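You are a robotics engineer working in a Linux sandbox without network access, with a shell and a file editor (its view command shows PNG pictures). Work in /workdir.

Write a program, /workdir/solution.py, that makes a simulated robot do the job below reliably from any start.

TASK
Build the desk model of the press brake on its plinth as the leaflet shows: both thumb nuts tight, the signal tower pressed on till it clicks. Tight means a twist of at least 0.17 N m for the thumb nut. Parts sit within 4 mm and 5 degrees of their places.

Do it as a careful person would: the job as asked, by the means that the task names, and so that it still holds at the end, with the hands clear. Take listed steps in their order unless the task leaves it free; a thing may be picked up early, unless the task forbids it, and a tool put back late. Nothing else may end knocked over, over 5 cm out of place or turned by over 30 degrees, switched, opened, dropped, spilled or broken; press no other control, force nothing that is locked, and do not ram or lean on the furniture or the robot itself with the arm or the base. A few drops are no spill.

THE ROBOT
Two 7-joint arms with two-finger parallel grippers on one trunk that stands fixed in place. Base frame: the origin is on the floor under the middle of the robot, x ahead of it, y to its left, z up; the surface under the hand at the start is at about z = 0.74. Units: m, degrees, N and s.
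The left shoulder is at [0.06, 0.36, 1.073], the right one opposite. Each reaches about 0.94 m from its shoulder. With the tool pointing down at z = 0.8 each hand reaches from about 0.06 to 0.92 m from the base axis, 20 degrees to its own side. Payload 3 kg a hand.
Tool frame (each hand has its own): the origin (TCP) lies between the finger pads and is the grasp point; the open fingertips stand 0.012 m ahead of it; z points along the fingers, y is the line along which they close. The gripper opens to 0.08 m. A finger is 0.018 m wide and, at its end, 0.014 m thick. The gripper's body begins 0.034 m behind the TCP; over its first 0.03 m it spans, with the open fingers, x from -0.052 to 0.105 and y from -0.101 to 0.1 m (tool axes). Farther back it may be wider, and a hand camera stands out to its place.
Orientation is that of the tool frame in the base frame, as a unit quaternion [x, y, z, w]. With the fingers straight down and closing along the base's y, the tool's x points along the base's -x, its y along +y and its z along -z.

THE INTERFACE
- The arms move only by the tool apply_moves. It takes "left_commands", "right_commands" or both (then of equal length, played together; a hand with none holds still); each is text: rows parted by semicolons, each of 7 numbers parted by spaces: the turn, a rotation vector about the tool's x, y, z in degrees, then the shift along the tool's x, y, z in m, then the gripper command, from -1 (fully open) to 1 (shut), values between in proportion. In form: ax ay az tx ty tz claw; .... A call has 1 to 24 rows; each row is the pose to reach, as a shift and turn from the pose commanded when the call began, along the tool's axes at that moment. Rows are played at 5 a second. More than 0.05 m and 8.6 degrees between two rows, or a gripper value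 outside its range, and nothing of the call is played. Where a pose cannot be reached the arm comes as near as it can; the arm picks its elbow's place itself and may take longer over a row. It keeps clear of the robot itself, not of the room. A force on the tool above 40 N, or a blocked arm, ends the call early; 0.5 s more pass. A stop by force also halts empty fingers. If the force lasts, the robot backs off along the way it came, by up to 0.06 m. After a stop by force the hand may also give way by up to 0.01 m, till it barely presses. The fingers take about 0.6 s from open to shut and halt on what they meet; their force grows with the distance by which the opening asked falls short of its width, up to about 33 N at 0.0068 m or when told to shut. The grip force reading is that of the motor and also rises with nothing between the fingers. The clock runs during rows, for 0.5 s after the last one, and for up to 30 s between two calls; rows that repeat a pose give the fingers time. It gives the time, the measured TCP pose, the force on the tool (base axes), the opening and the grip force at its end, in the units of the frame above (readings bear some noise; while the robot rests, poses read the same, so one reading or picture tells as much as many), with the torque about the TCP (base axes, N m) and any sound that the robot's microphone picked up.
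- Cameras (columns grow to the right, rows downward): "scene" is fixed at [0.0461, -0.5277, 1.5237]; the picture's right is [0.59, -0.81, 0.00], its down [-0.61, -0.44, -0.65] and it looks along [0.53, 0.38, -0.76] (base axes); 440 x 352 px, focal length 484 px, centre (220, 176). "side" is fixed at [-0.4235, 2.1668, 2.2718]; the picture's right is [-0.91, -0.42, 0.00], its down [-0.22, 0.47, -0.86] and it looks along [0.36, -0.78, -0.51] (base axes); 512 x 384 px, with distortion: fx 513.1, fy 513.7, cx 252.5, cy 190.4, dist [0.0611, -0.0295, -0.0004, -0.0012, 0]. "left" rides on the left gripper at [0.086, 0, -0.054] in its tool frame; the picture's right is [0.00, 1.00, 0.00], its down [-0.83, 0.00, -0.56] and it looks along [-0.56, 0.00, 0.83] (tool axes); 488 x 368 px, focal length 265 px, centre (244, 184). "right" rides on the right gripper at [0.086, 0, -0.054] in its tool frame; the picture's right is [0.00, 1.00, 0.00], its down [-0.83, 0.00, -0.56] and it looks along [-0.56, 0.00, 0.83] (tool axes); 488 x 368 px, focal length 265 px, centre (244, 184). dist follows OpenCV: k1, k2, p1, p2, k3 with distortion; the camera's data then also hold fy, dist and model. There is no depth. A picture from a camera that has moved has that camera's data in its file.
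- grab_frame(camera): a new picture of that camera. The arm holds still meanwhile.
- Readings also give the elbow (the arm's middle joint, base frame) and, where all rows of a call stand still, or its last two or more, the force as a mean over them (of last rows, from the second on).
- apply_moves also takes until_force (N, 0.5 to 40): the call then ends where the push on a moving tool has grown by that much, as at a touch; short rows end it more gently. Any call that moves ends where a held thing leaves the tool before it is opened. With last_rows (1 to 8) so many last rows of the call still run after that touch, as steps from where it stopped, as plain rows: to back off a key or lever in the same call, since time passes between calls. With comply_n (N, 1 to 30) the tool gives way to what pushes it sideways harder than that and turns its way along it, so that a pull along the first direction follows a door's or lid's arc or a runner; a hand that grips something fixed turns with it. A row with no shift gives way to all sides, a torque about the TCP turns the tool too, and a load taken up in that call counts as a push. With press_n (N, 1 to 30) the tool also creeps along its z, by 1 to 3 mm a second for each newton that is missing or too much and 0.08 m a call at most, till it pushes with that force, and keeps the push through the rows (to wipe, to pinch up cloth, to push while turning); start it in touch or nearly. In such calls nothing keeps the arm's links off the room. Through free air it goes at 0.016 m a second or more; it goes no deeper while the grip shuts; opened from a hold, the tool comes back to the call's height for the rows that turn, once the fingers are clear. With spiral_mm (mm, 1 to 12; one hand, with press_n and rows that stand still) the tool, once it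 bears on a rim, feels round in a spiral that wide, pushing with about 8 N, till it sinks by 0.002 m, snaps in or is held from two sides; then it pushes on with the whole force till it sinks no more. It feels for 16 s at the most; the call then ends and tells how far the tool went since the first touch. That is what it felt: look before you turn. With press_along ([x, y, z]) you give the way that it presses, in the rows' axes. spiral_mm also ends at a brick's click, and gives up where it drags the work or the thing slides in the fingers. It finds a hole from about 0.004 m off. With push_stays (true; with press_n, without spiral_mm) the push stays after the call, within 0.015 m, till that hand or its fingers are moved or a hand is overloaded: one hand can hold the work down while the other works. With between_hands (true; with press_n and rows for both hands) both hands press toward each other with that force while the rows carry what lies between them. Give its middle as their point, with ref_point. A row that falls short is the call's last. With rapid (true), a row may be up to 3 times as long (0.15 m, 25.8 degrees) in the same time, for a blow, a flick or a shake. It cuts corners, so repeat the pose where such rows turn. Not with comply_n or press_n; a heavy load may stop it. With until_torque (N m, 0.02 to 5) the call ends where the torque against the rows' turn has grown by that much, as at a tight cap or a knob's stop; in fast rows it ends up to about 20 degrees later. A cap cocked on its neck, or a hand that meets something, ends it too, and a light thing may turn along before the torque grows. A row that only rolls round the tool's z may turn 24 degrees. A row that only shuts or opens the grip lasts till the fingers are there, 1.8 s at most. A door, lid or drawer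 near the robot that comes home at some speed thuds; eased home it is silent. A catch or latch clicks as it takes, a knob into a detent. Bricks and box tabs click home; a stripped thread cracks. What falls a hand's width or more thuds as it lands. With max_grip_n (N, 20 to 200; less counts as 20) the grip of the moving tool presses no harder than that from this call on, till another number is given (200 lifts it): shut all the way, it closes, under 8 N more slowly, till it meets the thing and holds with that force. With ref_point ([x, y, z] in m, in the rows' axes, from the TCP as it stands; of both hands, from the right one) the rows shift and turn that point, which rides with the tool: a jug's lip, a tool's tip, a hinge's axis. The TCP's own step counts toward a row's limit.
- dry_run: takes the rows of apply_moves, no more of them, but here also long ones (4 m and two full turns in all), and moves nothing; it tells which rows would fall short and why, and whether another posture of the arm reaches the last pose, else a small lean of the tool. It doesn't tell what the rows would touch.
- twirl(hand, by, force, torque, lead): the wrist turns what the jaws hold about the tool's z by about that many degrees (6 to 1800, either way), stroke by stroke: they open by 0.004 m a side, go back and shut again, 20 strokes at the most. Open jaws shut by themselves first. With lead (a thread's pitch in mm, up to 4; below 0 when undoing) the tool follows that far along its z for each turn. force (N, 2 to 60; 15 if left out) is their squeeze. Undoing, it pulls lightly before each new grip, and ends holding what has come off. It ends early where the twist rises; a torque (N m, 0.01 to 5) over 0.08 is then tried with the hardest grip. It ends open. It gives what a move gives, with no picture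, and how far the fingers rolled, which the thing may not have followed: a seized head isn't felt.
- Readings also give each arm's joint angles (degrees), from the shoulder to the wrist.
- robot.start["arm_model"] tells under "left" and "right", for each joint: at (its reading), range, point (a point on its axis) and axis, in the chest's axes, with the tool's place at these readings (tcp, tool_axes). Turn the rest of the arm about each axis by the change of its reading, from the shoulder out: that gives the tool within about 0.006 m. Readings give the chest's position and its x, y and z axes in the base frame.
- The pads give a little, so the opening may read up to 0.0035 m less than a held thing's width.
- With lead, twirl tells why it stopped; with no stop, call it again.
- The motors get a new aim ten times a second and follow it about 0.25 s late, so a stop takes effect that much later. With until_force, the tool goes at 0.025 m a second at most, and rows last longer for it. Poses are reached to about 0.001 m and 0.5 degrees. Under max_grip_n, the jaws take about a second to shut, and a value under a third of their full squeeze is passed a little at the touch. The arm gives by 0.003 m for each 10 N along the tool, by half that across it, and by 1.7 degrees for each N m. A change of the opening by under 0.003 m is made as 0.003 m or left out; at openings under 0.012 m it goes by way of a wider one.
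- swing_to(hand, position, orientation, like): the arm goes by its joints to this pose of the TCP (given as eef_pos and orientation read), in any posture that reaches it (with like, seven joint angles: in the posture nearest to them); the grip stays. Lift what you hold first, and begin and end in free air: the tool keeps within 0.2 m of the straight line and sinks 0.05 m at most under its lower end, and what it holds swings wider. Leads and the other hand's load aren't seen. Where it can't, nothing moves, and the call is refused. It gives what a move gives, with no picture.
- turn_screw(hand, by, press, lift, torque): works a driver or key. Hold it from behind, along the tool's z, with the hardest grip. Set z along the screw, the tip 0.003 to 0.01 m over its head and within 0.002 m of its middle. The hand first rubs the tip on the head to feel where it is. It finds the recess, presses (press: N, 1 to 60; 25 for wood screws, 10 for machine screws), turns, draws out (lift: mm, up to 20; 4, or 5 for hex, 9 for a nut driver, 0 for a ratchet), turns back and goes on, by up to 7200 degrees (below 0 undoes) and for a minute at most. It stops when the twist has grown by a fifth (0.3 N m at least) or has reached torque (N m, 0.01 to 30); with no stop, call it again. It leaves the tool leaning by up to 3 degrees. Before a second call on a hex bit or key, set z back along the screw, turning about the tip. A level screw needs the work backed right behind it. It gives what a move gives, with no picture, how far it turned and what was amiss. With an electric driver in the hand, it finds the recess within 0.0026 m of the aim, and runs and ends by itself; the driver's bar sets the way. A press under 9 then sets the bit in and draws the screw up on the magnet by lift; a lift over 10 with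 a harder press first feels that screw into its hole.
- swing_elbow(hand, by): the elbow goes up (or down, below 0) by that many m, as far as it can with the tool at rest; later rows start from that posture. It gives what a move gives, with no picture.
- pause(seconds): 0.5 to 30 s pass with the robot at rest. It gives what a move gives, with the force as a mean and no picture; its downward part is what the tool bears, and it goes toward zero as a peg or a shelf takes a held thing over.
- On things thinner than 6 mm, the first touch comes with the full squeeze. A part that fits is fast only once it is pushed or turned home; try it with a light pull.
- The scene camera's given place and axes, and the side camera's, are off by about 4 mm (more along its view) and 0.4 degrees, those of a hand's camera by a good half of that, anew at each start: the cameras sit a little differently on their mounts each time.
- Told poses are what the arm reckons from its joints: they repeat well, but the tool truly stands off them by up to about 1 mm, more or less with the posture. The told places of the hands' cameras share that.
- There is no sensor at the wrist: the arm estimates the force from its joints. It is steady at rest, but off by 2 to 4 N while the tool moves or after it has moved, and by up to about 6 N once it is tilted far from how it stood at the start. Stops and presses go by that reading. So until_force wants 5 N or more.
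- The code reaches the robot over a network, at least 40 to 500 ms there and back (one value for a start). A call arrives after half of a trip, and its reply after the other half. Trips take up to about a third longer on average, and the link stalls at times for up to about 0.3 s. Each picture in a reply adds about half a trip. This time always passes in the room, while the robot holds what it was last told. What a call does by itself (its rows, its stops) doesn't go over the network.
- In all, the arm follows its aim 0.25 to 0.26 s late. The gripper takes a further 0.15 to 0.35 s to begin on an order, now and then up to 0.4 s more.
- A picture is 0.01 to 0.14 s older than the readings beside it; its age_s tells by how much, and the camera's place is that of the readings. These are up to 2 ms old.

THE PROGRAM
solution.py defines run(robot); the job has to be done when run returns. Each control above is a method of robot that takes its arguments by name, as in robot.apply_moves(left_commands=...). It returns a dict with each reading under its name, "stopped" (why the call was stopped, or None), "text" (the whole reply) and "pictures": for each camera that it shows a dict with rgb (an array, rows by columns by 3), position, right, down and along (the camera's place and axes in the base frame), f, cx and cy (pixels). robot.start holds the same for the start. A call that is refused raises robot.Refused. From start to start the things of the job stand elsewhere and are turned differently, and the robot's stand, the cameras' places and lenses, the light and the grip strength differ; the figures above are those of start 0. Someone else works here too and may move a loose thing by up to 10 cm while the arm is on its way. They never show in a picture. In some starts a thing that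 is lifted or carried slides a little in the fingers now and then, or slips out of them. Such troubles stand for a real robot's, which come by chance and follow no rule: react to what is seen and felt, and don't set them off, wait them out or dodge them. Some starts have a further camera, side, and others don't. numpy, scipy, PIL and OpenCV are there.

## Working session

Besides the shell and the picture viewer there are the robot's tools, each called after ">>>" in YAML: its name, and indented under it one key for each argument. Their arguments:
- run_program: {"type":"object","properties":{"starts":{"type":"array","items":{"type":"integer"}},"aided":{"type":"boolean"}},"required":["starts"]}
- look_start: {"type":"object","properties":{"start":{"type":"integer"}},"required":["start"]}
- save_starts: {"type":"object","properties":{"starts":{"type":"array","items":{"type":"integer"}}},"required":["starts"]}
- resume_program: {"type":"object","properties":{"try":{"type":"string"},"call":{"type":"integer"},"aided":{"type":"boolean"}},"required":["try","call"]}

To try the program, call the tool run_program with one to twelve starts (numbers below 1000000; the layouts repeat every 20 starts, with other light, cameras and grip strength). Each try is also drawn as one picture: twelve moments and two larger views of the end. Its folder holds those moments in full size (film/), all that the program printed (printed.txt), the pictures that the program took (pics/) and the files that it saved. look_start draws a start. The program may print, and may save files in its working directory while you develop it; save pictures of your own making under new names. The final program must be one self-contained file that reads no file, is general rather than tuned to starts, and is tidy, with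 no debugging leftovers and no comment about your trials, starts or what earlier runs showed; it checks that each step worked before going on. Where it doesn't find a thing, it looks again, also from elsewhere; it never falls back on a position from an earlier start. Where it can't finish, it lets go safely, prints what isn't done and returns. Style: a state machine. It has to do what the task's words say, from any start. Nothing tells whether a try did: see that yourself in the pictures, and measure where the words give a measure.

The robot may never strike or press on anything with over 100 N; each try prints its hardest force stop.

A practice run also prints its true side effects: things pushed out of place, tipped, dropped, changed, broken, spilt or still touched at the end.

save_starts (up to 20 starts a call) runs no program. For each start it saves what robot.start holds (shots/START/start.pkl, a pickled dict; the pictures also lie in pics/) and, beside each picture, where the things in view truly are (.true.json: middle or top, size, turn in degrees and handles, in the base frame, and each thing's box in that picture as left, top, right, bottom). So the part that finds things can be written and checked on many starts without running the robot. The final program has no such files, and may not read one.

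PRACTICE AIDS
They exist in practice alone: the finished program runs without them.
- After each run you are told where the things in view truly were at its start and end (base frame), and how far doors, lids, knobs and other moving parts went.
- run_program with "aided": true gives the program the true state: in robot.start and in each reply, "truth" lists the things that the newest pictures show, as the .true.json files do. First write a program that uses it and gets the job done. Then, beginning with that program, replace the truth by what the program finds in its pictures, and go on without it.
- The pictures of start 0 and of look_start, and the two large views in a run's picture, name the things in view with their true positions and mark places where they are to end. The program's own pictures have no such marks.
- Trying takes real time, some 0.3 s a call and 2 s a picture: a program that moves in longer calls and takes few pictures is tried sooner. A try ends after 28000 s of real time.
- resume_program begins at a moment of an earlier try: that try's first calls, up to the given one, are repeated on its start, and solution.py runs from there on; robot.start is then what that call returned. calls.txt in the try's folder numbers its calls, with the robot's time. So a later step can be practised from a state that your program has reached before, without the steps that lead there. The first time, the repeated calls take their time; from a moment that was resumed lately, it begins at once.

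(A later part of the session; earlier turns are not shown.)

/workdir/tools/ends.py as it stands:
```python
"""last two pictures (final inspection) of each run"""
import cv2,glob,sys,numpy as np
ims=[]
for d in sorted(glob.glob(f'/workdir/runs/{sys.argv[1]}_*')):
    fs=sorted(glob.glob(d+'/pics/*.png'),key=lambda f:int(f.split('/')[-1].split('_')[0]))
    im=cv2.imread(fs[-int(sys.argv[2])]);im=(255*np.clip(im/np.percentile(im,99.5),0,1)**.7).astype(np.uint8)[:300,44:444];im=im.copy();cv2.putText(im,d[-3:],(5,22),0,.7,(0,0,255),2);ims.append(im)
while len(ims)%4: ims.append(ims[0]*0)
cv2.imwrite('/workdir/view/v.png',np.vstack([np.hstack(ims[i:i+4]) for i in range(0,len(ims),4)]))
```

View /workdir/view/v.png

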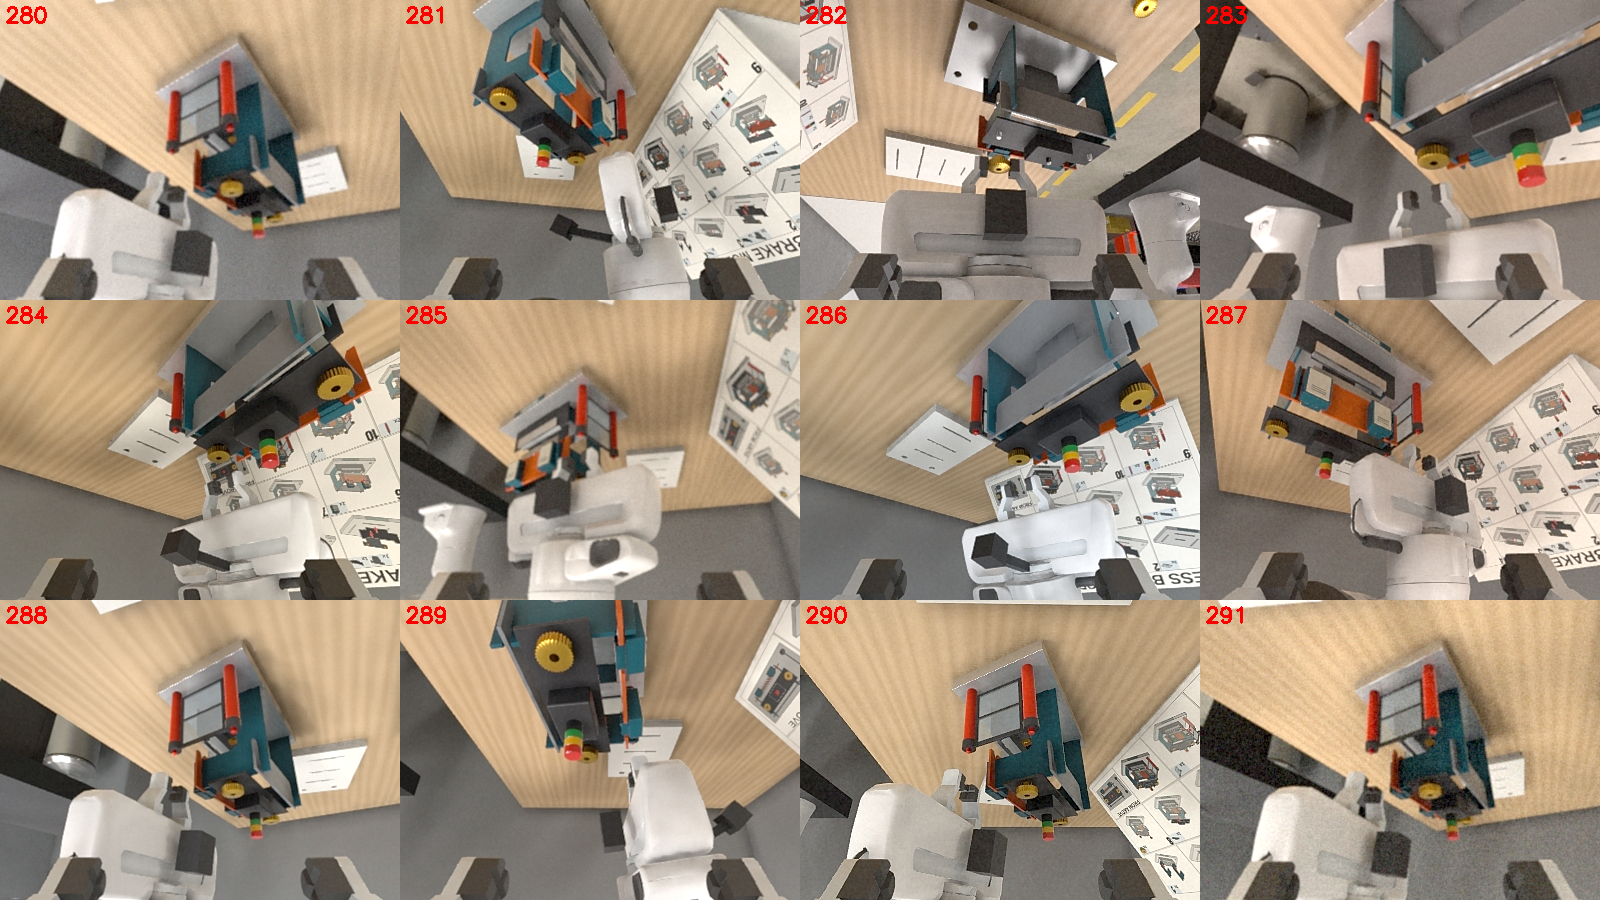

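>>> run_program:
  starts: [292,293,294,295,296,297,298,299,300,301,302,303]

```text
start 292: the program ran to its end; ended at 1288 s after 492 calls; force stops 0; side effects: none; picture: runs/035_start292/film.png
truly, at the start (base frame, m): model plinth middle [0.707, -0.079, 0.749], turned 175.0 degrees; model bed middle [0.645, 0.173, 0.772], turned -64.0 degrees; model die middle [0.495, 0.165, 0.748], turned 74.0 degrees; model back gauge middle [0.593, 0.148, 0.774], turned -64.0 degrees; side frame middle [0.706, -0.252, 0.815], turned -85.0 degrees; side frame middle [0.711, -0.302, 0.815], turned -85.0 degrees; tie bar middle [0.69, 0.195, 0.762], turned -64.0 degrees; model ram middle [0.734, 0.216, 0.775], turned -64.0 degrees; drive housing middle [0.433, -0.061, 0.76], turned -114.0 degrees; drive housing middle [0.561, -0.266, 0.76], turned -149.0 degrees; top cover middle [0.521, -0.403, 0.754], turned -38.0 degrees; fence post middle [0.695, -0.392, 0.796], turned -85.0 degrees; fence post middle [0.759, -0.386, 0.796], turned -85.0 degrees; fence panel middle [0.723, -0.347, 0.781], turned -85.0 degrees; thumb nut middle [0.432, -0.172, 0.747], turned 31.0 degrees; thumb nut middle [0.51, -0.008, 0.747], turned 28.0 degrees
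truly, at the end (base frame, m): model plinth middle [0.687, -0.083, 0.749], turned 178.0 degrees; model bed middle [0.671, -0.05, 0.772], turned -2.0 degrees; model die middle [0.672, -0.05, 0.794], turned -2.0 degrees; model back gauge middle [0.671, -0.086, 0.774], turned 178.0 degrees; side frame middle [0.732, -0.092, 0.815], turned 178.0 degrees; side frame middle [0.608, -0.088, 0.815], turned 178.0 degrees; tie bar middle [0.669, -0.126, 0.859], turned -2.0 degrees; model ram middle [0.672, -0.051, 0.846], turned -2.0 degrees; drive housing middle [0.631, -0.044, 0.857], turned 178.0 degrees; drive housing middle [0.713, -0.047, 0.857], turned 178.0 degrees; top cover middle [0.67, -0.093, 0.892], turned -2.0 degrees; fence post middle [0.778, -0.046, 0.797], turned 88.0 degrees; fence post middle [0.775, -0.122, 0.797], turned -77.0 degrees; fence panel middle [0.777, -0.084, 0.806], turned -2.0 degrees; thumb nut middle [0.608, -0.091, 0.888], turned 12.0 degrees; thumb nut middle [0.732, -0.095, 0.888], turned 4.0 degrees
The model is built.

start 293: the program ran to its end; ended at 1349 s after 587 calls; force stops 0; side effects: none; picture: runs/035_start293/film.png
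truly, at the start (base frame, m): model plinth middle [0.579, -0.05, 0.749], turned -66.0 degrees; model bed middle [0.578, 0.212, 0.772], turned -91.0 degrees; model die middle [0.396, -0.034, 0.748], turned -54.0 degrees; model back gauge middle [0.522, 0.213, 0.774], turned -91.0 degrees; side frame middle [0.628, -0.248, 0.815], turned -92.0 degrees; side frame middle [0.627, -0.298, 0.815], turned -92.0 degrees; tie bar middle [0.628, 0.212, 0.762], turned -91.0 degrees; model ram middle [0.678, 0.211, 0.775], turned -91.0 degrees; drive housing middle [0.462, 0.121, 0.76], turned -69.0 degrees; drive housing middle [0.718, -0.077, 0.76], turned -83.0 degrees; top cover middle [0.474, -0.281, 0.754], turned 166.0 degrees; fence post middle [0.602, -0.386, 0.796], turned -92.0 degrees; fence post middle [0.665, -0.388, 0.796], turned -92.0 degrees; fence panel middle [0.635, -0.345, 0.781], turned -92.0 degrees; thumb nut middle [0.709, -0.011, 0.747], turned 92.0 degrees; thumb nut middle [0.493, -0.384, 0.747], turned 61.0 degrees
truly, at the end (base frame, m): model plinth middle [0.579, -0.05, 0.749], turned -66.0 degrees; model bed middle [0.556, -0.077, 0.772], turned -66.0 degrees; model die middle [0.556, -0.077, 0.794], turned -66.0 degrees; model back gauge middle [0.589, -0.063, 0.774], turned -66.0 degrees; side frame middle [0.617, -0.118, 0.815], turned -66.0 degrees; side frame middle [0.566, -0.005, 0.815], turned -66.0 degrees; tie bar middle [0.625, -0.047, 0.859], turned -66.0 degrees; model ram middle [0.557, -0.077, 0.846], turned -66.0 degrees; drive housing middle [0.534, -0.042, 0.857], turned -66.0 degrees; drive housing middle [0.568, -0.117, 0.857], turned -66.0 degrees; top cover middle [0.594, -0.06, 0.892], turned 114.0 degrees; fence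 post middle [0.575, 0.047, 0.797], turned 39.0 degrees; fence post middle [0.505, 0.016, 0.797], turned -111.0 degrees; fence panel middle [0.539, 0.032, 0.806], turned -66.0 degrees; thumb nut middle [0.62, -0.116, 0.888], turned -133.0 degrees; thumb nut middle [0.569, -0.004, 0.888], turned 46.0 degrees
The model is built.

start 294: the program ran to its end; ended at 1449 s after 590 calls; force stops 0; side effects: none; picture: runs/035_start294/film.png
truly, at the start (base frame, m): model plinth middle [0.747, 0.01, 0.749], turned -90.0 degrees; model bed middle [0.622, 0.283, 0.772], turned -116.0 degrees; model die middle [0.617, -0.015, 0.748], turned -89.0 degrees; model back gauge middle [0.571, 0.308, 0.774], turned -116.0 degrees; side frame middle [0.789, -0.195, 0.815], turned -90.0 degrees; side frame middle [0.789, -0.245, 0.815], turned -90.0 degrees; tie bar middle [0.667, 0.261, 0.762], turned -116.0 degrees; model ram middle [0.712, 0.239, 0.775], turned -116.0 degrees; drive housing middle [0.861, -0.081, 0.76], turned 153.0 degrees; drive housing middle [0.566, -0.024, 0.76], turned 160.0 degrees; top cover middle [0.579, -0.327, 0.754], turned -97.0 degrees; fence post middle [0.767, -0.333, 0.796], turned -90.0 degrees; fence post middle [0.831, -0.333, 0.796], turned -90.0 degrees; fence panel middle [0.798, -0.291, 0.781], turned -90.0 degrees; thumb nut middle [0.681, -0.213, 0.747], turned 119.0 degrees; thumb nut middle [0.581, -0.154, 0.747], turned -3.0 degrees
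truly, at the end (base frame, m): model plinth middle [0.681, -0.018, 0.749], turned -90.0 degrees; model bed middle [0.649, -0.035, 0.772], turned 90.0 degrees; model die middle [0.649, -0.034, 0.794], turned -90.0 degrees; model back gauge middle [0.685, -0.034, 0.774], turned -90.0 degrees; side frame middle [0.689, -0.096, 0.815], turned -90.0 degrees; side frame middle [0.687, 0.027, 0.815], turned -90.0 degrees; tie bar middle [0.724, -0.034, 0.859], turned 91.0 degrees; model ram middle [0.65, -0.034, 0.846], turned 91.0 degrees; drive housing middle [0.643, 0.006, 0.857], turned -89.0 degrees; drive housing middle [0.644, -0.076, 0.857], turned -89.0 degrees; top cover middle [0.691, -0.034, 0.892], turned -89.0 degrees; fence post middle [0.716, 0.072, 0.797], turned -45.0 degrees; fence post middle [0.64, 0.071, 0.797], turned -135.0 degrees; fence panel middle [0.678, 0.072, 0.806], turned -89.0 degrees; thumb nut middle [0.69, 0.027, 0.888], turned 99.0 degrees; thumb nut middle [0.692, -0.096, 0.888], turned -62.0 degrees
The model is built.

start 295: the program ran to its end; ended at 1348 s after 517 calls; force stops 0; side effects: none; picture: runs/035_start295/film.png
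truly, at the start (base frame, m): model plinth middle [0.617, -0.003, 0.749], turned -55.0 degrees; model bed middle [0.703, 0.29, 0.772], turned -90.0 degrees; model die middle [0.784, 0.075, 0.748], turned -80.0 degrees; model back gauge middle [0.646, 0.291, 0.774], turned -90.0 degrees; side frame middle [0.681, -0.219, 0.815], turned -94.0 degrees; side frame middle [0.677, -0.269, 0.815], turned -94.0 degrees; tie bar middle [0.753, 0.29, 0.762], turned -90.0 degrees; model ram middle [0.802, 0.29, 0.775], turned -90.0 degrees; drive housing middle [0.565, 0.238, 0.76], turned 135.0 degrees; drive housing middle [0.423, -0.103, 0.76], turned 110.0 degrees; top cover middle [0.5, -0.222, 0.754], turned 145.0 degrees; fence post middle [0.648, -0.356, 0.796], turned -94.0 degrees; fence post middle [0.712, -0.36, 0.796], turned -94.0 degrees; fence panel middle [0.683, -0.316, 0.781], turned -94.0 degrees; thumb nut middle [0.476, -0.11, 0.747], turned 85.0 degrees; thumb nut middle [0.808, -0.092, 0.747], turned -37.0 degrees
truly, at the end (base frame, m): model plinth middle [0.617, -0.003, 0.749], turned -55.0 degrees; model bed middle [0.599, -0.034, 0.772], turned 125.0 degrees; model die middle [0.599, -0.034, 0.794], turned -55.0 degrees; model back gauge middle [0.628, -0.014, 0.774], turned -55.0 degrees; side frame middle [0.596, 0.039, 0.815], turned -55.0 degrees; side frame middle [0.667, -0.062, 0.815], turned -56.0 degrees; tie bar middle [0.662, 0.009, 0.859], turned 125.0 degrees; model ram middle [0.6, -0.033, 0.846], turned 125.0 degrees; drive housing middle [0.619, -0.071, 0.857], turned -55.0 degrees; drive housing middle [0.572, -0.004, 0.857], turned -55.0 degrees; top cover middle [0.634, -0.01, 0.892], turned 126.0 degrees; fence post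 middle [0.533, 0.048, 0.797], turned -145.0 degrees; fence post middle [0.595, 0.092, 0.797], turned 49.0 degrees; fence panel middle [0.563, 0.07, 0.806], turned -54.0 degrees; thumb nut middle [0.67, -0.061, 0.888], turned 67.0 degrees; thumb nut middle [0.599, 0.041, 0.888], turned -24.0 degrees
The model is built.

start 296: the program ran to its end; ended at 1269 s after 537 calls; force stops 0; side effects: none; picture: runs/035_start296/film.png
truly, at the start (base frame, m): model plinth middle [0.684, -0.029, 0.749], turned 141.0 degrees; model bed middle [0.542, 0.215, 0.772], turned -96.0 degrees; model die middle [0.461, -0.112, 0.748], turned -143.0 degrees; model back gauge middle [0.485, 0.221, 0.774], turned -96.0 degrees; side frame middle [0.684, -0.227, 0.815], turned -91.0 degrees; side frame middle [0.683, -0.277, 0.815], turned -91.0 degrees; tie bar middle [0.591, 0.21, 0.762], turned -96.0 degrees; model ram middle [0.641, 0.205, 0.775], turned -96.0 degrees; drive housing middle [0.437, 0.081, 0.76], turned 119.0 degrees; drive housing middle [0.517, 0.048, 0.76], turned 27.0 degrees; top cover middle [0.523, -0.263, 0.754], turned -119.0 degrees; fence post middle [0.657, -0.365, 0.796], turned -91.0 degrees; fence post middle [0.721, -0.366, 0.796], turned -91.0 degrees; fence panel middle [0.69, -0.324, 0.781], turned -91.0 degrees; thumb nut middle [0.437, -0.027, 0.747], turned 177.0 degrees; thumb nut middle [0.454, 0.029, 0.747], turned -37.0 degrees
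truly, at the end (base frame, m): model plinth middle [0.684, -0.029, 0.749], turned 141.0 degrees; model bed middle [0.692, 0.007, 0.772], turned -39.0 degrees; model die middle [0.692, 0.007, 0.794], turned 141.0 degrees; model back gauge middle [0.67, -0.021, 0.774], turned 141.0 degrees; side frame middle [0.716, -0.062, 0.815], turned 141.0 degrees; side frame middle [0.619, 0.015, 0.815], turned 141.0 degrees; tie bar middle [0.644, -0.052, 0.859], turned 141.0 degrees; model ram middle [0.692, 0.006, 0.846], turned -39.0 degrees; drive housing middle [0.727, -0.015, 0.857], turned 141.0 degrees; drive housing middle [0.663, 0.036, 0.857], turned 141.0 degrees; top cover middle [0.665, -0.027, 0.892], turned -39.0 degrees; fence post middle [0.732, -0.113, 0.797], turned -114.0 degrees; fence post middle [0.78, -0.054, 0.797], turned 50.0 degrees; fence panel middle [0.756, -0.084, 0.806], turned -39.0 degrees; thumb nut middle [0.714, -0.065, 0.888], turned -169.0 degrees; thumb nut middle [0.617, 0.012, 0.888], turned -40.0 degrees
The model is built.

start 297: the program ran to its end; ended at 853 s after 334 calls; force stops 0; side effects: none; picture: runs/035_start297/film.png
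truly, at the start (base frame, m): model plinth middle [0.678, 0.089, 0.749], turned 87.0 degrees; model bed middle [0.684, 0.323, 0.772], turned -91.0 degrees; model die middle [0.527, 0.388, 0.748], turned -1.0 degrees; model back gauge middle [0.627, 0.324, 0.774], turned -91.0 degrees; side frame middle [0.762, -0.164, 0.815], turned -81.0 degrees; side frame middle [0.77, -0.214, 0.815], turned -81.0 degrees; tie bar middle [0.734, 0.322, 0.762], turned -91.0 degrees; model ram middle [0.783, 0.321, 0.775], turned -91.0 degrees; drive housing middle [0.795, 0.07, 0.76], turned -136.0 degrees; drive housing middle [0.803, -0.072, 0.76], turned 113.0 degrees; top cover middle [0.545, -0.228, 0.754], turned -126.0 degrees; fence post middle [0.762, -0.305, 0.796], turned -81.0 degrees; fence post middle [0.825, -0.294, 0.796], turned -81.0 degrees; fence panel middle [0.787, -0.258, 0.781], turned -81.0 degrees; thumb nut middle [0.53, -0.09, 0.747], turned 56.0 degrees; thumb nut middle [0.543, 0.029, 0.747], turned 102.0 degrees
truly, at the end (base frame, m): model plinth middle [0.663, 0.083, 0.749], turned 87.0 degrees; model bed middle [0.696, 0.097, 0.772], turned 87.0 degrees; model die middle [0.696, 0.097, 0.794], turned -93.0 degrees; model back gauge middle [0.66, 0.099, 0.774], turned 87.0 degrees; side frame middle [0.654, 0.037, 0.815], turned 87.0 degrees; side frame middle [0.661, 0.161, 0.815], turned 87.0 degrees; tie bar middle [0.62, 0.101, 0.859], turned 87.0 degrees; model ram middle [0.696, 0.096, 0.846], turned 87.0 degrees; drive housing middle [0.747, 0.068, 0.755], turned 118.0 degrees; drive housing middle [0.699, 0.055, 0.857], turned 87.0 degrees; top cover middle [0.545, -0.228, 0.754], turned -126.0 degrees; fence post middle [0.762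, -0.305, 0.796], turned -81.0 degrees; fence post middle [0.825, -0.294, 0.796], turned -81.0 degrees; fence panel middle [0.787, -0.258, 0.781], turned -81.0 degrees; thumb nut middle [0.53, -0.09, 0.747], turned 56.0 degrees; thumb nut middle [0.484, 0.0, 0.747], turned 102.0 degrees
Not done: drive housing, top cover, thumb nut, thumb nut, fence post, fence post, signal tower, fence panel

start 298: the program ran to its end; ended at 1213 s after 521 calls; force stops 0; side effects: none; picture: runs/035_start298/film.png
truly, at the start (base frame, m): model plinth middle [0.597, -0.04, 0.749], turned -90.0 degrees; model bed middle [0.588, 0.197, 0.772], turned -98.0 degrees; model die middle [0.703, -0.1, 0.748], turned 62.0 degrees; model back gauge middle [0.532, 0.205, 0.774], turned -98.0 degrees; side frame middle [0.665, -0.22, 0.815], turned -78.0 degrees; side frame middle [0.675, -0.269, 0.815], turned -78.0 degrees; tie bar middle [0.638, 0.19, 0.762], turned -98.0 degrees; model ram middle [0.687, 0.183, 0.775], turned -98.0 degrees; drive housing middle [0.448, 0.136, 0.76], turned 111.0 degrees; drive housing middle [0.489, -0.02, 0.76], turned -172.0 degrees; top cover middle [0.454, -0.302, 0.754], turned -112.0 degrees; fence post middle [0.671, -0.36, 0.796], turned -78.0 degrees; fence post middle [0.733, -0.347, 0.796], turned -78.0 degrees; fence panel middle [0.694, -0.312, 0.781], turned -78.0 degrees; thumb nut middle [0.485, -0.111, 0.747], turned -67.0 degrees; thumb nut middle [0.406, 0.049, 0.747], turned 81.0 degrees
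truly, at the end (base frame, m): model plinth middle [0.597, -0.04, 0.749], turned -90.0 degrees; model bed middle [0.565, -0.056, 0.772], turned -90.0 degrees; model die middle [0.565, -0.055, 0.794], turned 90.0 degrees; model back gauge middle [0.601, -0.056, 0.774], turned -90.0 degrees; side frame middle [0.604, -0.118, 0.815], turned -90.0 degrees; side frame middle [0.604, 0.006, 0.815], turned -90.0 degrees; tie bar middle [0.641, -0.056, 0.859], turned 90.0 degrees; model ram middle [0.566, -0.055, 0.846], turned -90.0 degrees; drive housing middle [0.56, -0.096, 0.857], turned -90.0 degrees; drive housing middle [0.56, -0.015, 0.857], turned -90.0 degrees; top cover middle [0.608, -0.055, 0.892], turned -89.0 degrees; fence post middle [0.557, 0.05, 0.797], turned -124.0 degrees; fence post middle [0.633, 0.05, 0.797], turned 30.0 degrees; fence panel middle [0.594, 0.05, 0.806], turned -90.0 degrees; thumb nut middle [0.607, -0.118, 0.888], turned -104.0 degrees; thumb nut middle [0.607, 0.006, 0.888], turned 58.0 degrees
The model is built.

start 299: the program ran to its end; ended at 1307 s after 515 calls; force stops 0; side effects: none; picture: runs/035_start299/film.png
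truly, at the start (base frame, m): model plinth middle [0.658, -0.05, 0.749], turned -7.0 degrees; model bed middle [0.603, 0.194, 0.772], turned -91.0 degrees; model die middle [0.399, 0.23, 0.748], turned 113.0 degrees; model back gauge middle [0.546, 0.195, 0.774], turned -91.0 degrees; side frame middle [0.698, -0.292, 0.815], turned -100.0 degrees; side frame middle [0.689, -0.341, 0.815], turned -100.0 degrees; tie bar middle [0.653, 0.193, 0.762], turned -91.0 degrees; model ram middle [0.703, 0.192, 0.775], turned -91.0 degrees; drive housing middle [0.616, -0.192, 0.76], turned -12.0 degrees; drive housing middle [0.389, 0.057, 0.76], turned -113.0 degrees; top cover middle [0.499, -0.387, 0.754], turned -174.0 degrees; fence post middle [0.651, -0.424, 0.796], turned -100.0 degrees; fence post middle [0.714, -0.435, 0.796], turned -100.0 degrees; fence panel middle [0.69, -0.388, 0.781], turned -100.0 degrees; thumb nut middle [0.441, -0.088, 0.747], turned -75.0 degrees; thumb nut middle [0.563, -0.259, 0.747], turned 129.0 degrees
truly, at the end (base frame, m): model plinth middle [0.658, -0.05, 0.749], turned -7.0 degrees; model bed middle [0.67, -0.084, 0.772], turned -7.0 degrees; model die middle [0.671, -0.084, 0.794], turned 173.0 degrees; model back gauge middle [0.674, -0.048, 0.774], turned -7.0 degrees; side frame middle [0.613, -0.038, 0.815], turned -7.0 degrees; side frame middle [0.736, -0.052, 0.815], turned -7.0 degrees; tie bar middle [0.68, -0.009, 0.859], turned -7.0 degrees; model ram middle [0.67, -0.083, 0.846], turned -7.0 degrees; drive housing middle [0.629, -0.084, 0.857], turned -7.0 degrees; drive housing middle [0.71, -0.094, 0.857], turned -7.0 degrees; top cover middle [0.675, -0.042, 0.892], turned 174.0 degrees; fence post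 middle [0.573, -0.004, 0.797], turned -97.0 degrees; fence post middle [0.564, -0.079, 0.797], turned -112.0 degrees; fence panel middle [0.569, -0.042, 0.806], turned -7.0 degrees; thumb nut middle [0.614, -0.035, 0.888], turned -178.0 degrees; thumb nut middle [0.736, -0.049, 0.888], turned 104.0 degrees
The model is built.

start 300: the program ran to its end; ended at 1239 s after 527 calls; force stops 0; side effects: none; picture: runs/035_start300/film.png
truly, at the start (base frame, m): model plinth middle [0.579, -0.025, 0.749], turned -84.0 degrees; model bed middle [0.63, 0.24, 0.772], turned -112.0 degrees; model die middle [0.756, -0.07, 0.748], turned 115.0 degrees; model back gauge middle [0.577, 0.261, 0.774], turned -112.0 degrees; side frame middle [0.627, -0.225, 0.815], turned -87.0 degrees; side frame middle [0.629, -0.275, 0.815], turned -87.0 degrees; tie bar middle [0.677, 0.221, 0.762], turned -112.0 degrees; model ram middle [0.722, 0.203, 0.775], turned -112.0 degrees; drive housing middle [0.441, -0.096, 0.76], turned -165.0 degrees; drive housing middle [0.463, 0.026, 0.76], turned -114.0 degrees; top cover middle [0.48, -0.341, 0.754], turned 159.0 degrees; fence post middle [0.611, -0.364, 0.796], turned -87.0 degrees; fence post middle [0.675, -0.361, 0.796], turned -87.0 degrees; fence panel middle [0.641, -0.321, 0.781], turned -87.0 degrees; thumb nut middle [0.475, -0.26, 0.747], turned -46.0 degrees; thumb nut middle [0.748, -0.377, 0.747], turned 77.0 degrees
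truly, at the end (base frame, m): model plinth middle [0.579, -0.025, 0.749], turned -84.0 degrees; model bed middle [0.549, -0.045, 0.772], turned 96.0 degrees; model die middle [0.55, -0.045, 0.794], turned -84.0 degrees; model back gauge middle [0.585, -0.041, 0.774], turned -84.0 degrees; side frame middle [0.581, 0.022, 0.815], turned -84.0 degrees; side frame middle [0.595, -0.102, 0.815], turned -84.0 degrees; tie bar middle [0.625, -0.037, 0.859], turned 96.0 degrees; model ram middle [0.55, -0.044, 0.846], turned 96.0 degrees; drive housing middle [0.549, -0.086, 0.857], turned -84.0 degrees; drive housing middle [0.54, -0.005, 0.857], turned -84.0 degrees; top cover middle [0.591, -0.04, 0.892], turned 96.0 degrees; fence post middle [0.606, 0.068, 0.797], turned 21.0 degrees; fence post middle [0.531, 0.06, 0.797], turned -129.0 degrees; fence panel middle [0.568, 0.065, 0.806], turned -84.0 degrees; thumb nut middle [0.584, 0.022, 0.888], turned -59.0 degrees; thumb nut middle [0.598, -0.102, 0.888], turned -58.0 degrees
The model is built.

start 301: the program ran to its end; ended at 1095 s after 494 calls; force stops 0; side effects: none; picture: runs/035_start301/film.png
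truly, at the start (base frame, m): model plinth middle [0.573, -0.079, 0.749], turned 134.0 degrees; model bed middle [0.571, 0.188, 0.772], turned -110.0 degrees; model die middle [0.37, -0.057, 0.748], turned 76.0 degrees; model back gauge middle [0.517, 0.208, 0.774], turned -110.0 degrees; side frame middle [0.556, -0.297, 0.815], turned -84.0 degrees; side frame middle [0.561, -0.347, 0.815], turned -84.0 degrees; tie bar middle [0.618, 0.17, 0.762], turned -110.0 degrees; model ram middle [0.664, 0.153, 0.775], turned -110.0 degrees; drive housing middle [0.419, 0.183, 0.76], turned 69.0 degrees; drive housing middle [0.344, 0.168, 0.76], turned 69.0 degrees; top cover middle [0.406, -0.426, 0.754], turned -131.0 degrees; fence post middle [0.548, -0.437, 0.796], turned -84.0 degrees; fence post middle [0.612, -0.43, 0.796], turned -84.0 degrees; fence panel middle [0.575, -0.392, 0.781], turned -84.0 degrees; thumb nut middle [0.695, -0.27, 0.747], turned -131.0 degrees; thumb nut middle [0.428, 0.012, 0.747], turned 91.0 degrees
truly, at the end (base frame, m): model plinth middle [0.573, -0.079, 0.749], turned 134.0 degrees; model bed middle [0.585, -0.045, 0.772], turned 134.0 degrees; model die middle [0.584, -0.045, 0.794], turned -46.0 degrees; model back gauge middle [0.559, -0.07, 0.774], turned 134.0 degrees; side frame middle [0.599, -0.117, 0.815], turned 134.0 degrees; side frame middle [0.514, -0.028, 0.815], turned 133.0 degrees; tie bar middle [0.53, -0.098, 0.859], turned 134.0 degrees; model ram middle [0.584, -0.046, 0.846], turned 134.0 degrees; drive housing middle [0.617, -0.071, 0.857], turned 134.0 degrees; drive housing middle [0.56, -0.012, 0.857], turned 134.0 degrees; top cover middle [0.554, -0.075, 0.892], turned -46.0 degrees; fence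 post middle [0.664, -0.116, 0.797], turned 44.0 degrees; fence post middle [0.609, -0.169, 0.797], turned -121.0 degrees; fence panel middle [0.636, -0.142, 0.806], turned -46.0 degrees; thumb nut middle [0.597, -0.119, 0.888], turned -158.0 degrees; thumb nut middle [0.511, -0.03, 0.888], turned 95.0 degrees
The model is built.

start 302: the program ran to its end; ended at 1184 s after 519 calls; force stops 0; side effects: none; picture: runs/035_start302/film.png
truly, at the start (base frame, m): model plinth middle [0.63, -0.026, 0.749], turned 173.0 degrees; model bed middle [0.727, 0.289, 0.772], turned -96.0 degrees; model die middle [0.564, 0.247, 0.748], turned 16.0 degrees; model back gauge middle [0.671, 0.295, 0.774], turned -96.0 degrees; side frame middle [0.726, -0.173, 0.815], turned -90.0 degrees; side frame middle [0.726, -0.223, 0.815], turned -90.0 degrees; tie bar middle [0.777, 0.283, 0.762], turned -96.0 degrees; model ram middle [0.826, 0.278, 0.775], turned -96.0 degrees; drive housing middle [0.611, -0.19, 0.76], turned 116.0 degrees; drive housing middle [0.535, -0.191, 0.76], turned -97.0 degrees; top cover middle [0.558, -0.282, 0.754], turned 175.0 degrees; fence post middle [0.703, -0.312, 0.796], turned -90.0 degrees; fence post middle [0.767, -0.312, 0.796], turned -90.0 degrees; fence panel middle [0.735, -0.27, 0.781], turned -90.0 degrees; thumb nut middle [0.532, -0.141, 0.747], turned 108.0 degrees; thumb nut middle [0.889, -0.307, 0.747], turned -166.0 degrees
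truly, at the end (base frame, m): model plinth middle [0.63, -0.026, 0.749], turned 173.0 degrees; model bed middle [0.618, 0.008, 0.772], turned 173.0 degrees; model die middle [0.618, 0.008, 0.794], turned -7.0 degrees; model back gauge middle [0.614, -0.028, 0.774], turned 173.0 degrees; side frame middle [0.552, -0.023, 0.815], turned 173.0 degrees; side frame middle [0.675, -0.038, 0.815], turned 173.0 degrees; tie bar middle [0.608, -0.067, 0.859], turned 173.0 degrees; model ram middle [0.618, 0.007, 0.846], turned 173.0 degrees; drive housing middle [0.66, 0.008, 0.857], turned 173.0 degrees; drive housing middle [0.578, 0.018, 0.857], turned 173.0 degrees; top cover middle [0.613, -0.034, 0.892], turned 173.0 degrees; fence post middle [0.724, 0.003, 0.797], turned 83.0 degrees; fence post middle [0.715, -0.072, 0.797], turned -82.0 degrees; fence panel middle [0.72, -0.034, 0.806], turned -6.0 degrees; thumb nut middle [0.552, -0.026, 0.888], turned 4.0 degrees; thumb nut middle [0.674, -0.041, 0.888], turned 92.0 degrees
The model is built.

start 303: the program ran to its end; ended at 1357 s after 569 calls; force stops 0; side effects: none; picture: runs/035_start303/film.png
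truly, at the start (base frame, m): model plinth middle [0.804, -0.03, 0.749], turned 11.0 degrees; model bed middle [0.743, 0.217, 0.772], turned -91.0 degrees; model die middle [0.605, 0.28, 0.748], turned 48.0 degrees; model back gauge middle [0.686, 0.218, 0.774], turned -91.0 degrees; side frame middle [0.798, -0.225, 0.815], turned -105.0 degrees; side frame middle [0.785, -0.273, 0.815], turned -105.0 degrees; tie bar middle [0.793, 0.217, 0.762], turned -91.0 degrees; model ram middle [0.842, 0.216, 0.775], turned -91.0 degrees; drive housing middle [0.742, -0.149, 0.76], turned -12.0 degrees; drive housing middle [0.61, -0.095, 0.76], turned -1.0 degrees; top cover middle [0.606, -0.332, 0.754], turned 81.0 degrees; fence post middle [0.74, -0.353, 0.796], turned -105.0 degrees; fence post middle [0.802, -0.369, 0.796], turned -105.0 degrees; fence panel middle [0.782, -0.321, 0.781], turned -105.0 degrees; thumb nut middle [0.812, 0.086, 0.747], turned 110.0 degrees; thumb nut middle [0.571, -0.138, 0.747], turned -115.0 degrees
truly, at the end (base frame, m): model plinth middle [0.698, -0.071, 0.749], turned 10.0 degrees; model bed middle [0.719, -0.1, 0.772], turned 10.0 degrees; model die middle [0.719, -0.1, 0.794], turned 10.0 degrees; model back gauge middle [0.713, -0.065, 0.774], turned 10.0 degrees; side frame middle [0.774, -0.05, 0.815], turned 10.0 degrees; side frame middle [0.652, -0.072, 0.815], turned 10.0 degrees; tie bar middle [0.707, -0.025, 0.859], turned 10.0 degrees; model ram middle [0.719, -0.099, 0.846], turned 10.0 degrees; drive housing middle [0.761, -0.097, 0.857], turned 10.0 degrees; drive housing middle [0.68, -0.112, 0.857], turned 10.0 degrees; top cover middle [0.711, -0.058, 0.892], turned -170.0 degrees; fence post middle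 [0.603, -0.051, 0.797], turned -110.0 degrees; fence post middle [0.616, -0.126, 0.797], turned -95.0 degrees; fence panel middle [0.61, -0.089, 0.806], turned 10.0 degrees; thumb nut middle [0.773, -0.047, 0.888], turned -12.0 degrees; thumb nut middle [0.651, -0.069, 0.888], turned -162.0 degrees
The model is built.
```

```bash
cd /workdir && python - <<'E'
import glob,numpy as np,cv2
d='runs/035_start297'
L=[l.split() for l in open(d+'/calls.txt') if l[0].isdigit()];t=np.array([float(l[1]) for l in L]);dt=np.diff(t,prepend=0);k=[l[3][0] for l in L]
print(' '.join(('G%d'%(i+1) if k[i]=='g' else '%s%.1f'%('e' if k[i]=='s' else '',dt[i])) for i in range(230,len(L))))
fs=sorted(glob.glob(d+'/pics/*.png'),key=lambda f:int(f.split('/')[-1].split('_')[0]))[-20:]
ims=[]
for f in fs:
    im=cv2.resize(cv2.imread(f),(366,276),interpolation=cv2.INTER_AREA);im=(255*np.clip(im/np.percentile(im,99.5),0,1)**.7).astype(np.uint8);cv2.putText(im,f.split('/')[-1],(5,20),0,.6,(0,0,255),2);ims.append(im)
cv2.imwrite('view/v.png',np.vstack([np.hstack(ims[i:i+5]) for i in range(0,20,5)]))
E
```

```text
1.9 1.8 G233 G234 4.0 6.7 2.4 e1.2 1.1 G240 2.8 1.4 2.3 5.7 3.1 5.2 G247 G248 3.0 1.4 5.5 2.0 1.7 1.8 G255 G256 5.0 6.4 G259 3.0 1.6 2.3 5.2 5.1 G265 G266 3.8 1.5 4.0 1.7 1.8 G272 G273 5.1 5.9 G276 1.8 4.6 5.3 1.8 5.6 2.3 G283 3.7 G285 2.5 G287 4.6 G289 12.5 1.4 G292 4.2 G294 2.6 G296 4.2 e1.3 1.1 G300 11.2 G302 2.8 1.8 2.4 1.7 1.8 1.5 6.3 3.2 e1.2 1.2 G313 4.2 G315 2.6 G317 4.2 e1.3 1.1 G321 12.8 1.3 G324 4.2 G326 2.7 G328 4.4 e1.3 1.1 G332 30.0 1.0
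```

View /workdir/view/v.png

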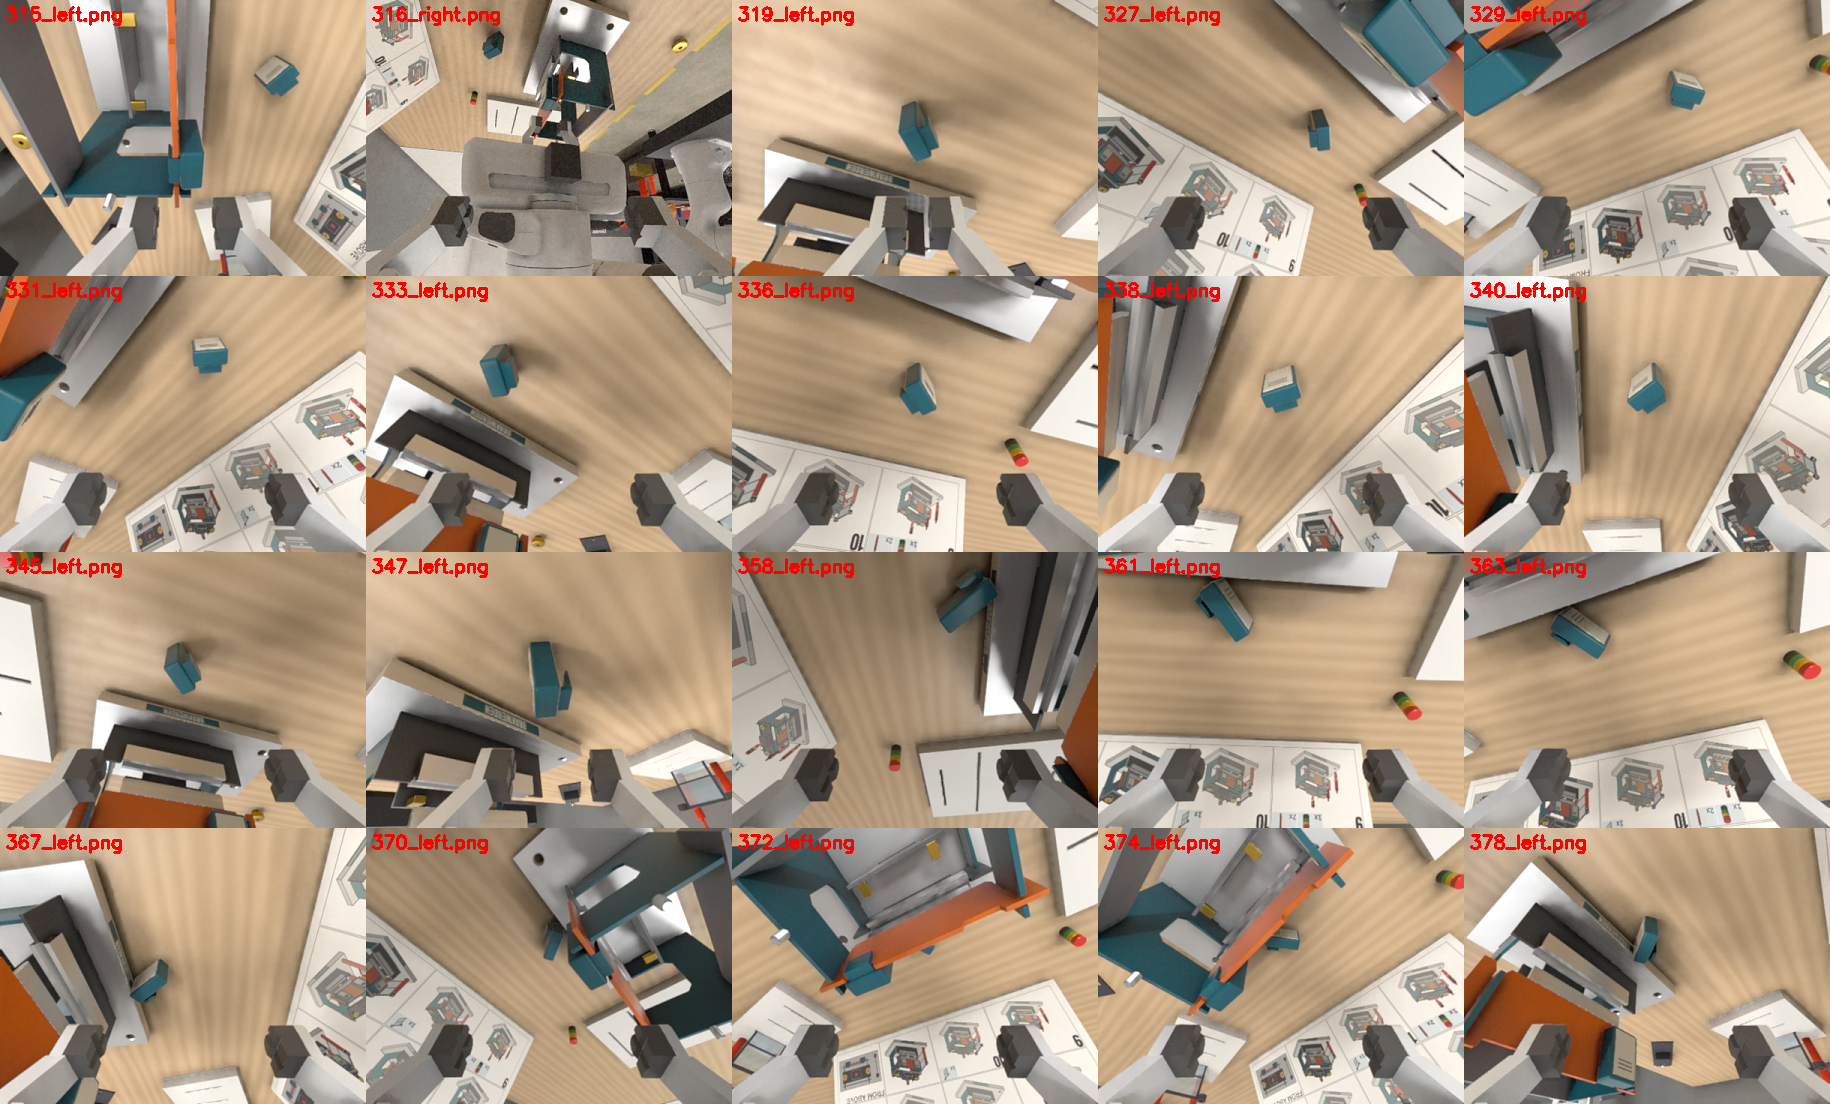

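```bash
cd /workdir && md5sum solution.py solution_035.py && python tools/ends.py 035 1 && ls -la view/v.png && wc -l solution.py
```

```text
49919bacd25276ed8ffbb4f4b6b68874  solution.py
49919bacd25276ed8ffbb4f4b6b68874  solution_035.py
-rw-r--r-- 1 agent agent 2363508 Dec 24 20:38 view/v.png
2154 solution.py
```

View /workdir/view/v.png

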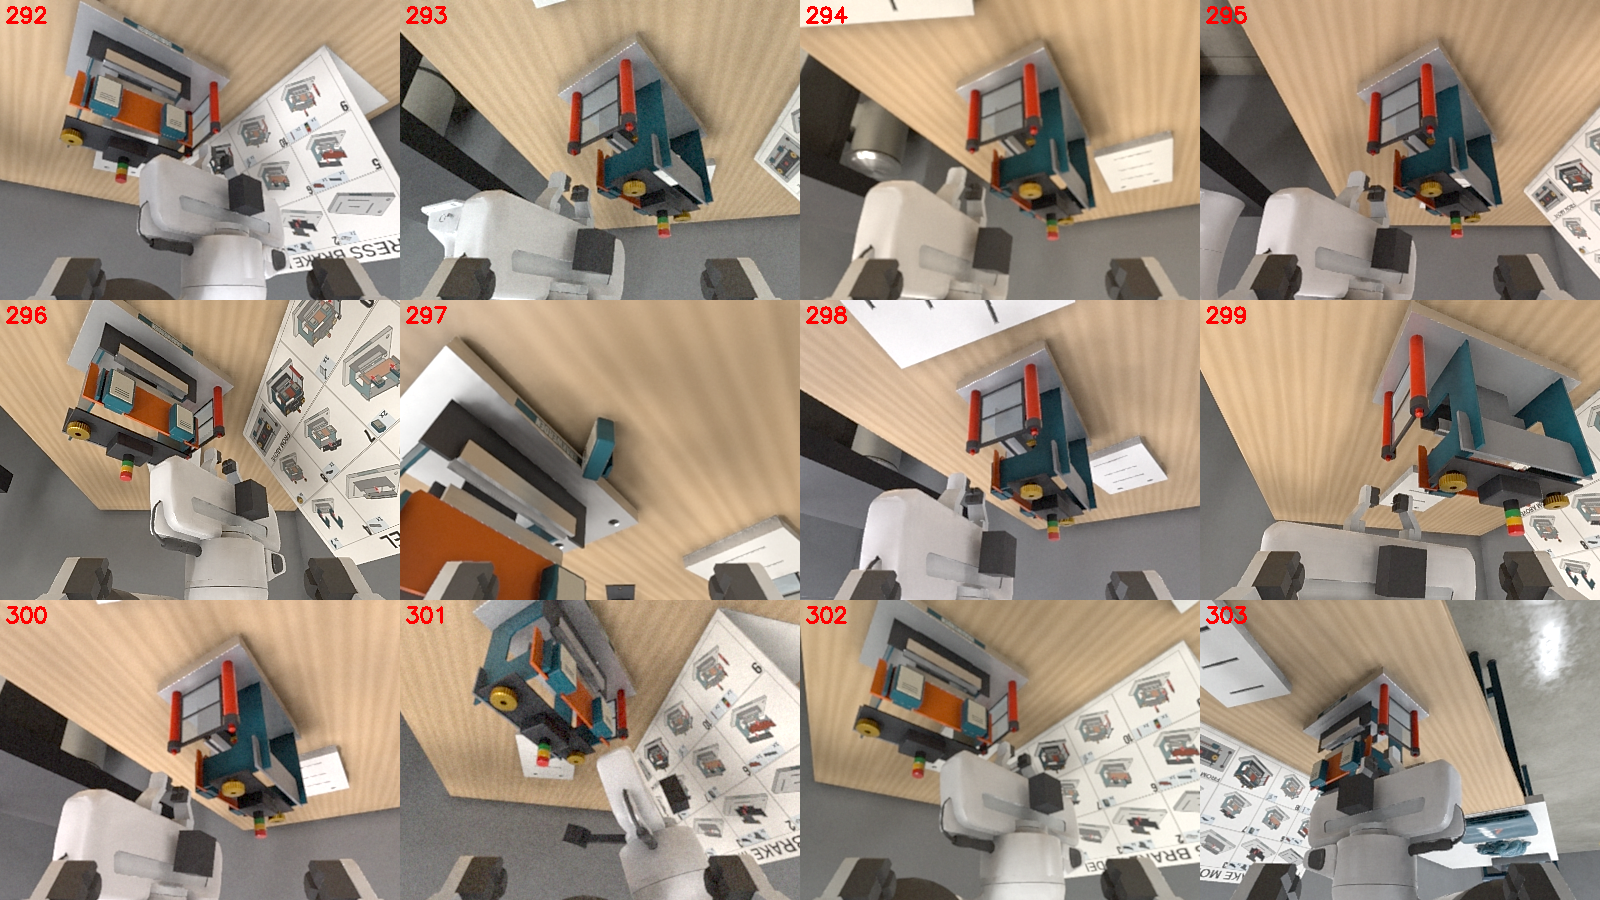

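```bash
cd /workdir && ls; cat tools/ends.py; ls -d tries/* runs/* 2>/dev/null | tail -20
```

```text
build.py
dev
log.txt
pics
runs
shots
solution.py
solution_027.py
solution_029.py
solution_035.py
src
src_backup023
src_backup025
src_backup028
src_backup029
src_backup035
start0
tools
view
"""last two pictures (final inspection) of each run"""
import cv2,glob,sys,numpy as np
ims=[]
for d in sorted(glob.glob(f'/workdir/runs/{sys.argv[1]}_*')):
    fs=sorted(glob.glob(d+'/pics/*.png'),key=lambda f:int(f.split('/')[-1].split('_')[0]))
    im=cv2.imread(fs[-int(sys.argv[2])]);im=(255*np.clip(im/np.percentile(im,99.5),0,1)**.7).astype(np.uint8)[:300,44:444];im=im.copy();cv2.putText(im,d[-3:],(5,22),0,.7,(0,0,255),2);ims.append(im)
while len(ims)%4: ims.append(ims[0]*0)
cv2.imwrite('/workdir/view/v.png',np.vstack([np.hstack(ims[i:i+4]) for i in range(0,len(ims),4)]))
runs/035_start300
runs/035_start301
runs/035_start302
runs/035_start303
runs/sim_s145_3
runs/sim_s148_3
runs/sim_s152_3
runs/sim_s154_3
runs/sim_s155_3
runs/sim_s160_0
runs/sim_s160_3
runs/sim_s161_0
runs/sim_s161_3
runs/sim_s162_3
runs/sim_s164_3
runs/sim_s166_3
runs/sim_s169_3
runs/sim_s170_3
runs/sim_s171_3
runs/sim_s173_3
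```

```bash
cd /workdir && ls runs/035_start292; for d in runs/035_*; do echo "== $d"; head -c 1500 $d/printed.txt; done; echo; head -5 runs/035_start292/calls.txt; wc -l runs/035_*/calls.txt
```

```text
calls.txt
film
film.png
pics
printed.txt
solution.py
== runs/035_start292
The model is built.
== runs/035_start293
The model is built.
== runs/035_start294
The model is built.
== runs/035_start295
The model is built.
== runs/035_start296
The model is built.
== runs/035_start297
Not done: drive housing, top cover, thumb nut, thumb nut, fence post, fence post, signal tower, fence panel
== runs/035_start298
The model is built.
== runs/035_start299
The model is built.
== runs/035_start300
The model is built.
== runs/035_start301
The model is built.
== runs/035_start302
The model is built.
== runs/035_start303
The model is built.

1 3.0 s apply_moves
2 5.9 s apply_moves
3 8.6 s apply_moves
4 9.1 s grab_frame
5 11.9 s apply_moves
   492 runs/035_start292/calls.txt
   587 runs/035_start293/calls.txt
   590 runs/035_start294/calls.txt
   517 runs/035_start295/calls.txt
   537 runs/035_start296/calls.txt
   334 runs/035_start297/calls.txt
   521 runs/035_start298/calls.txt
   515 runs/035_start299/calls.txt
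   527 runs/035_start300/calls.txt
   494 runs/035_start301/calls.txt
   519 runs/035_start302/calls.txt
   569 runs/035_start303/calls.txt
  6202 total
```

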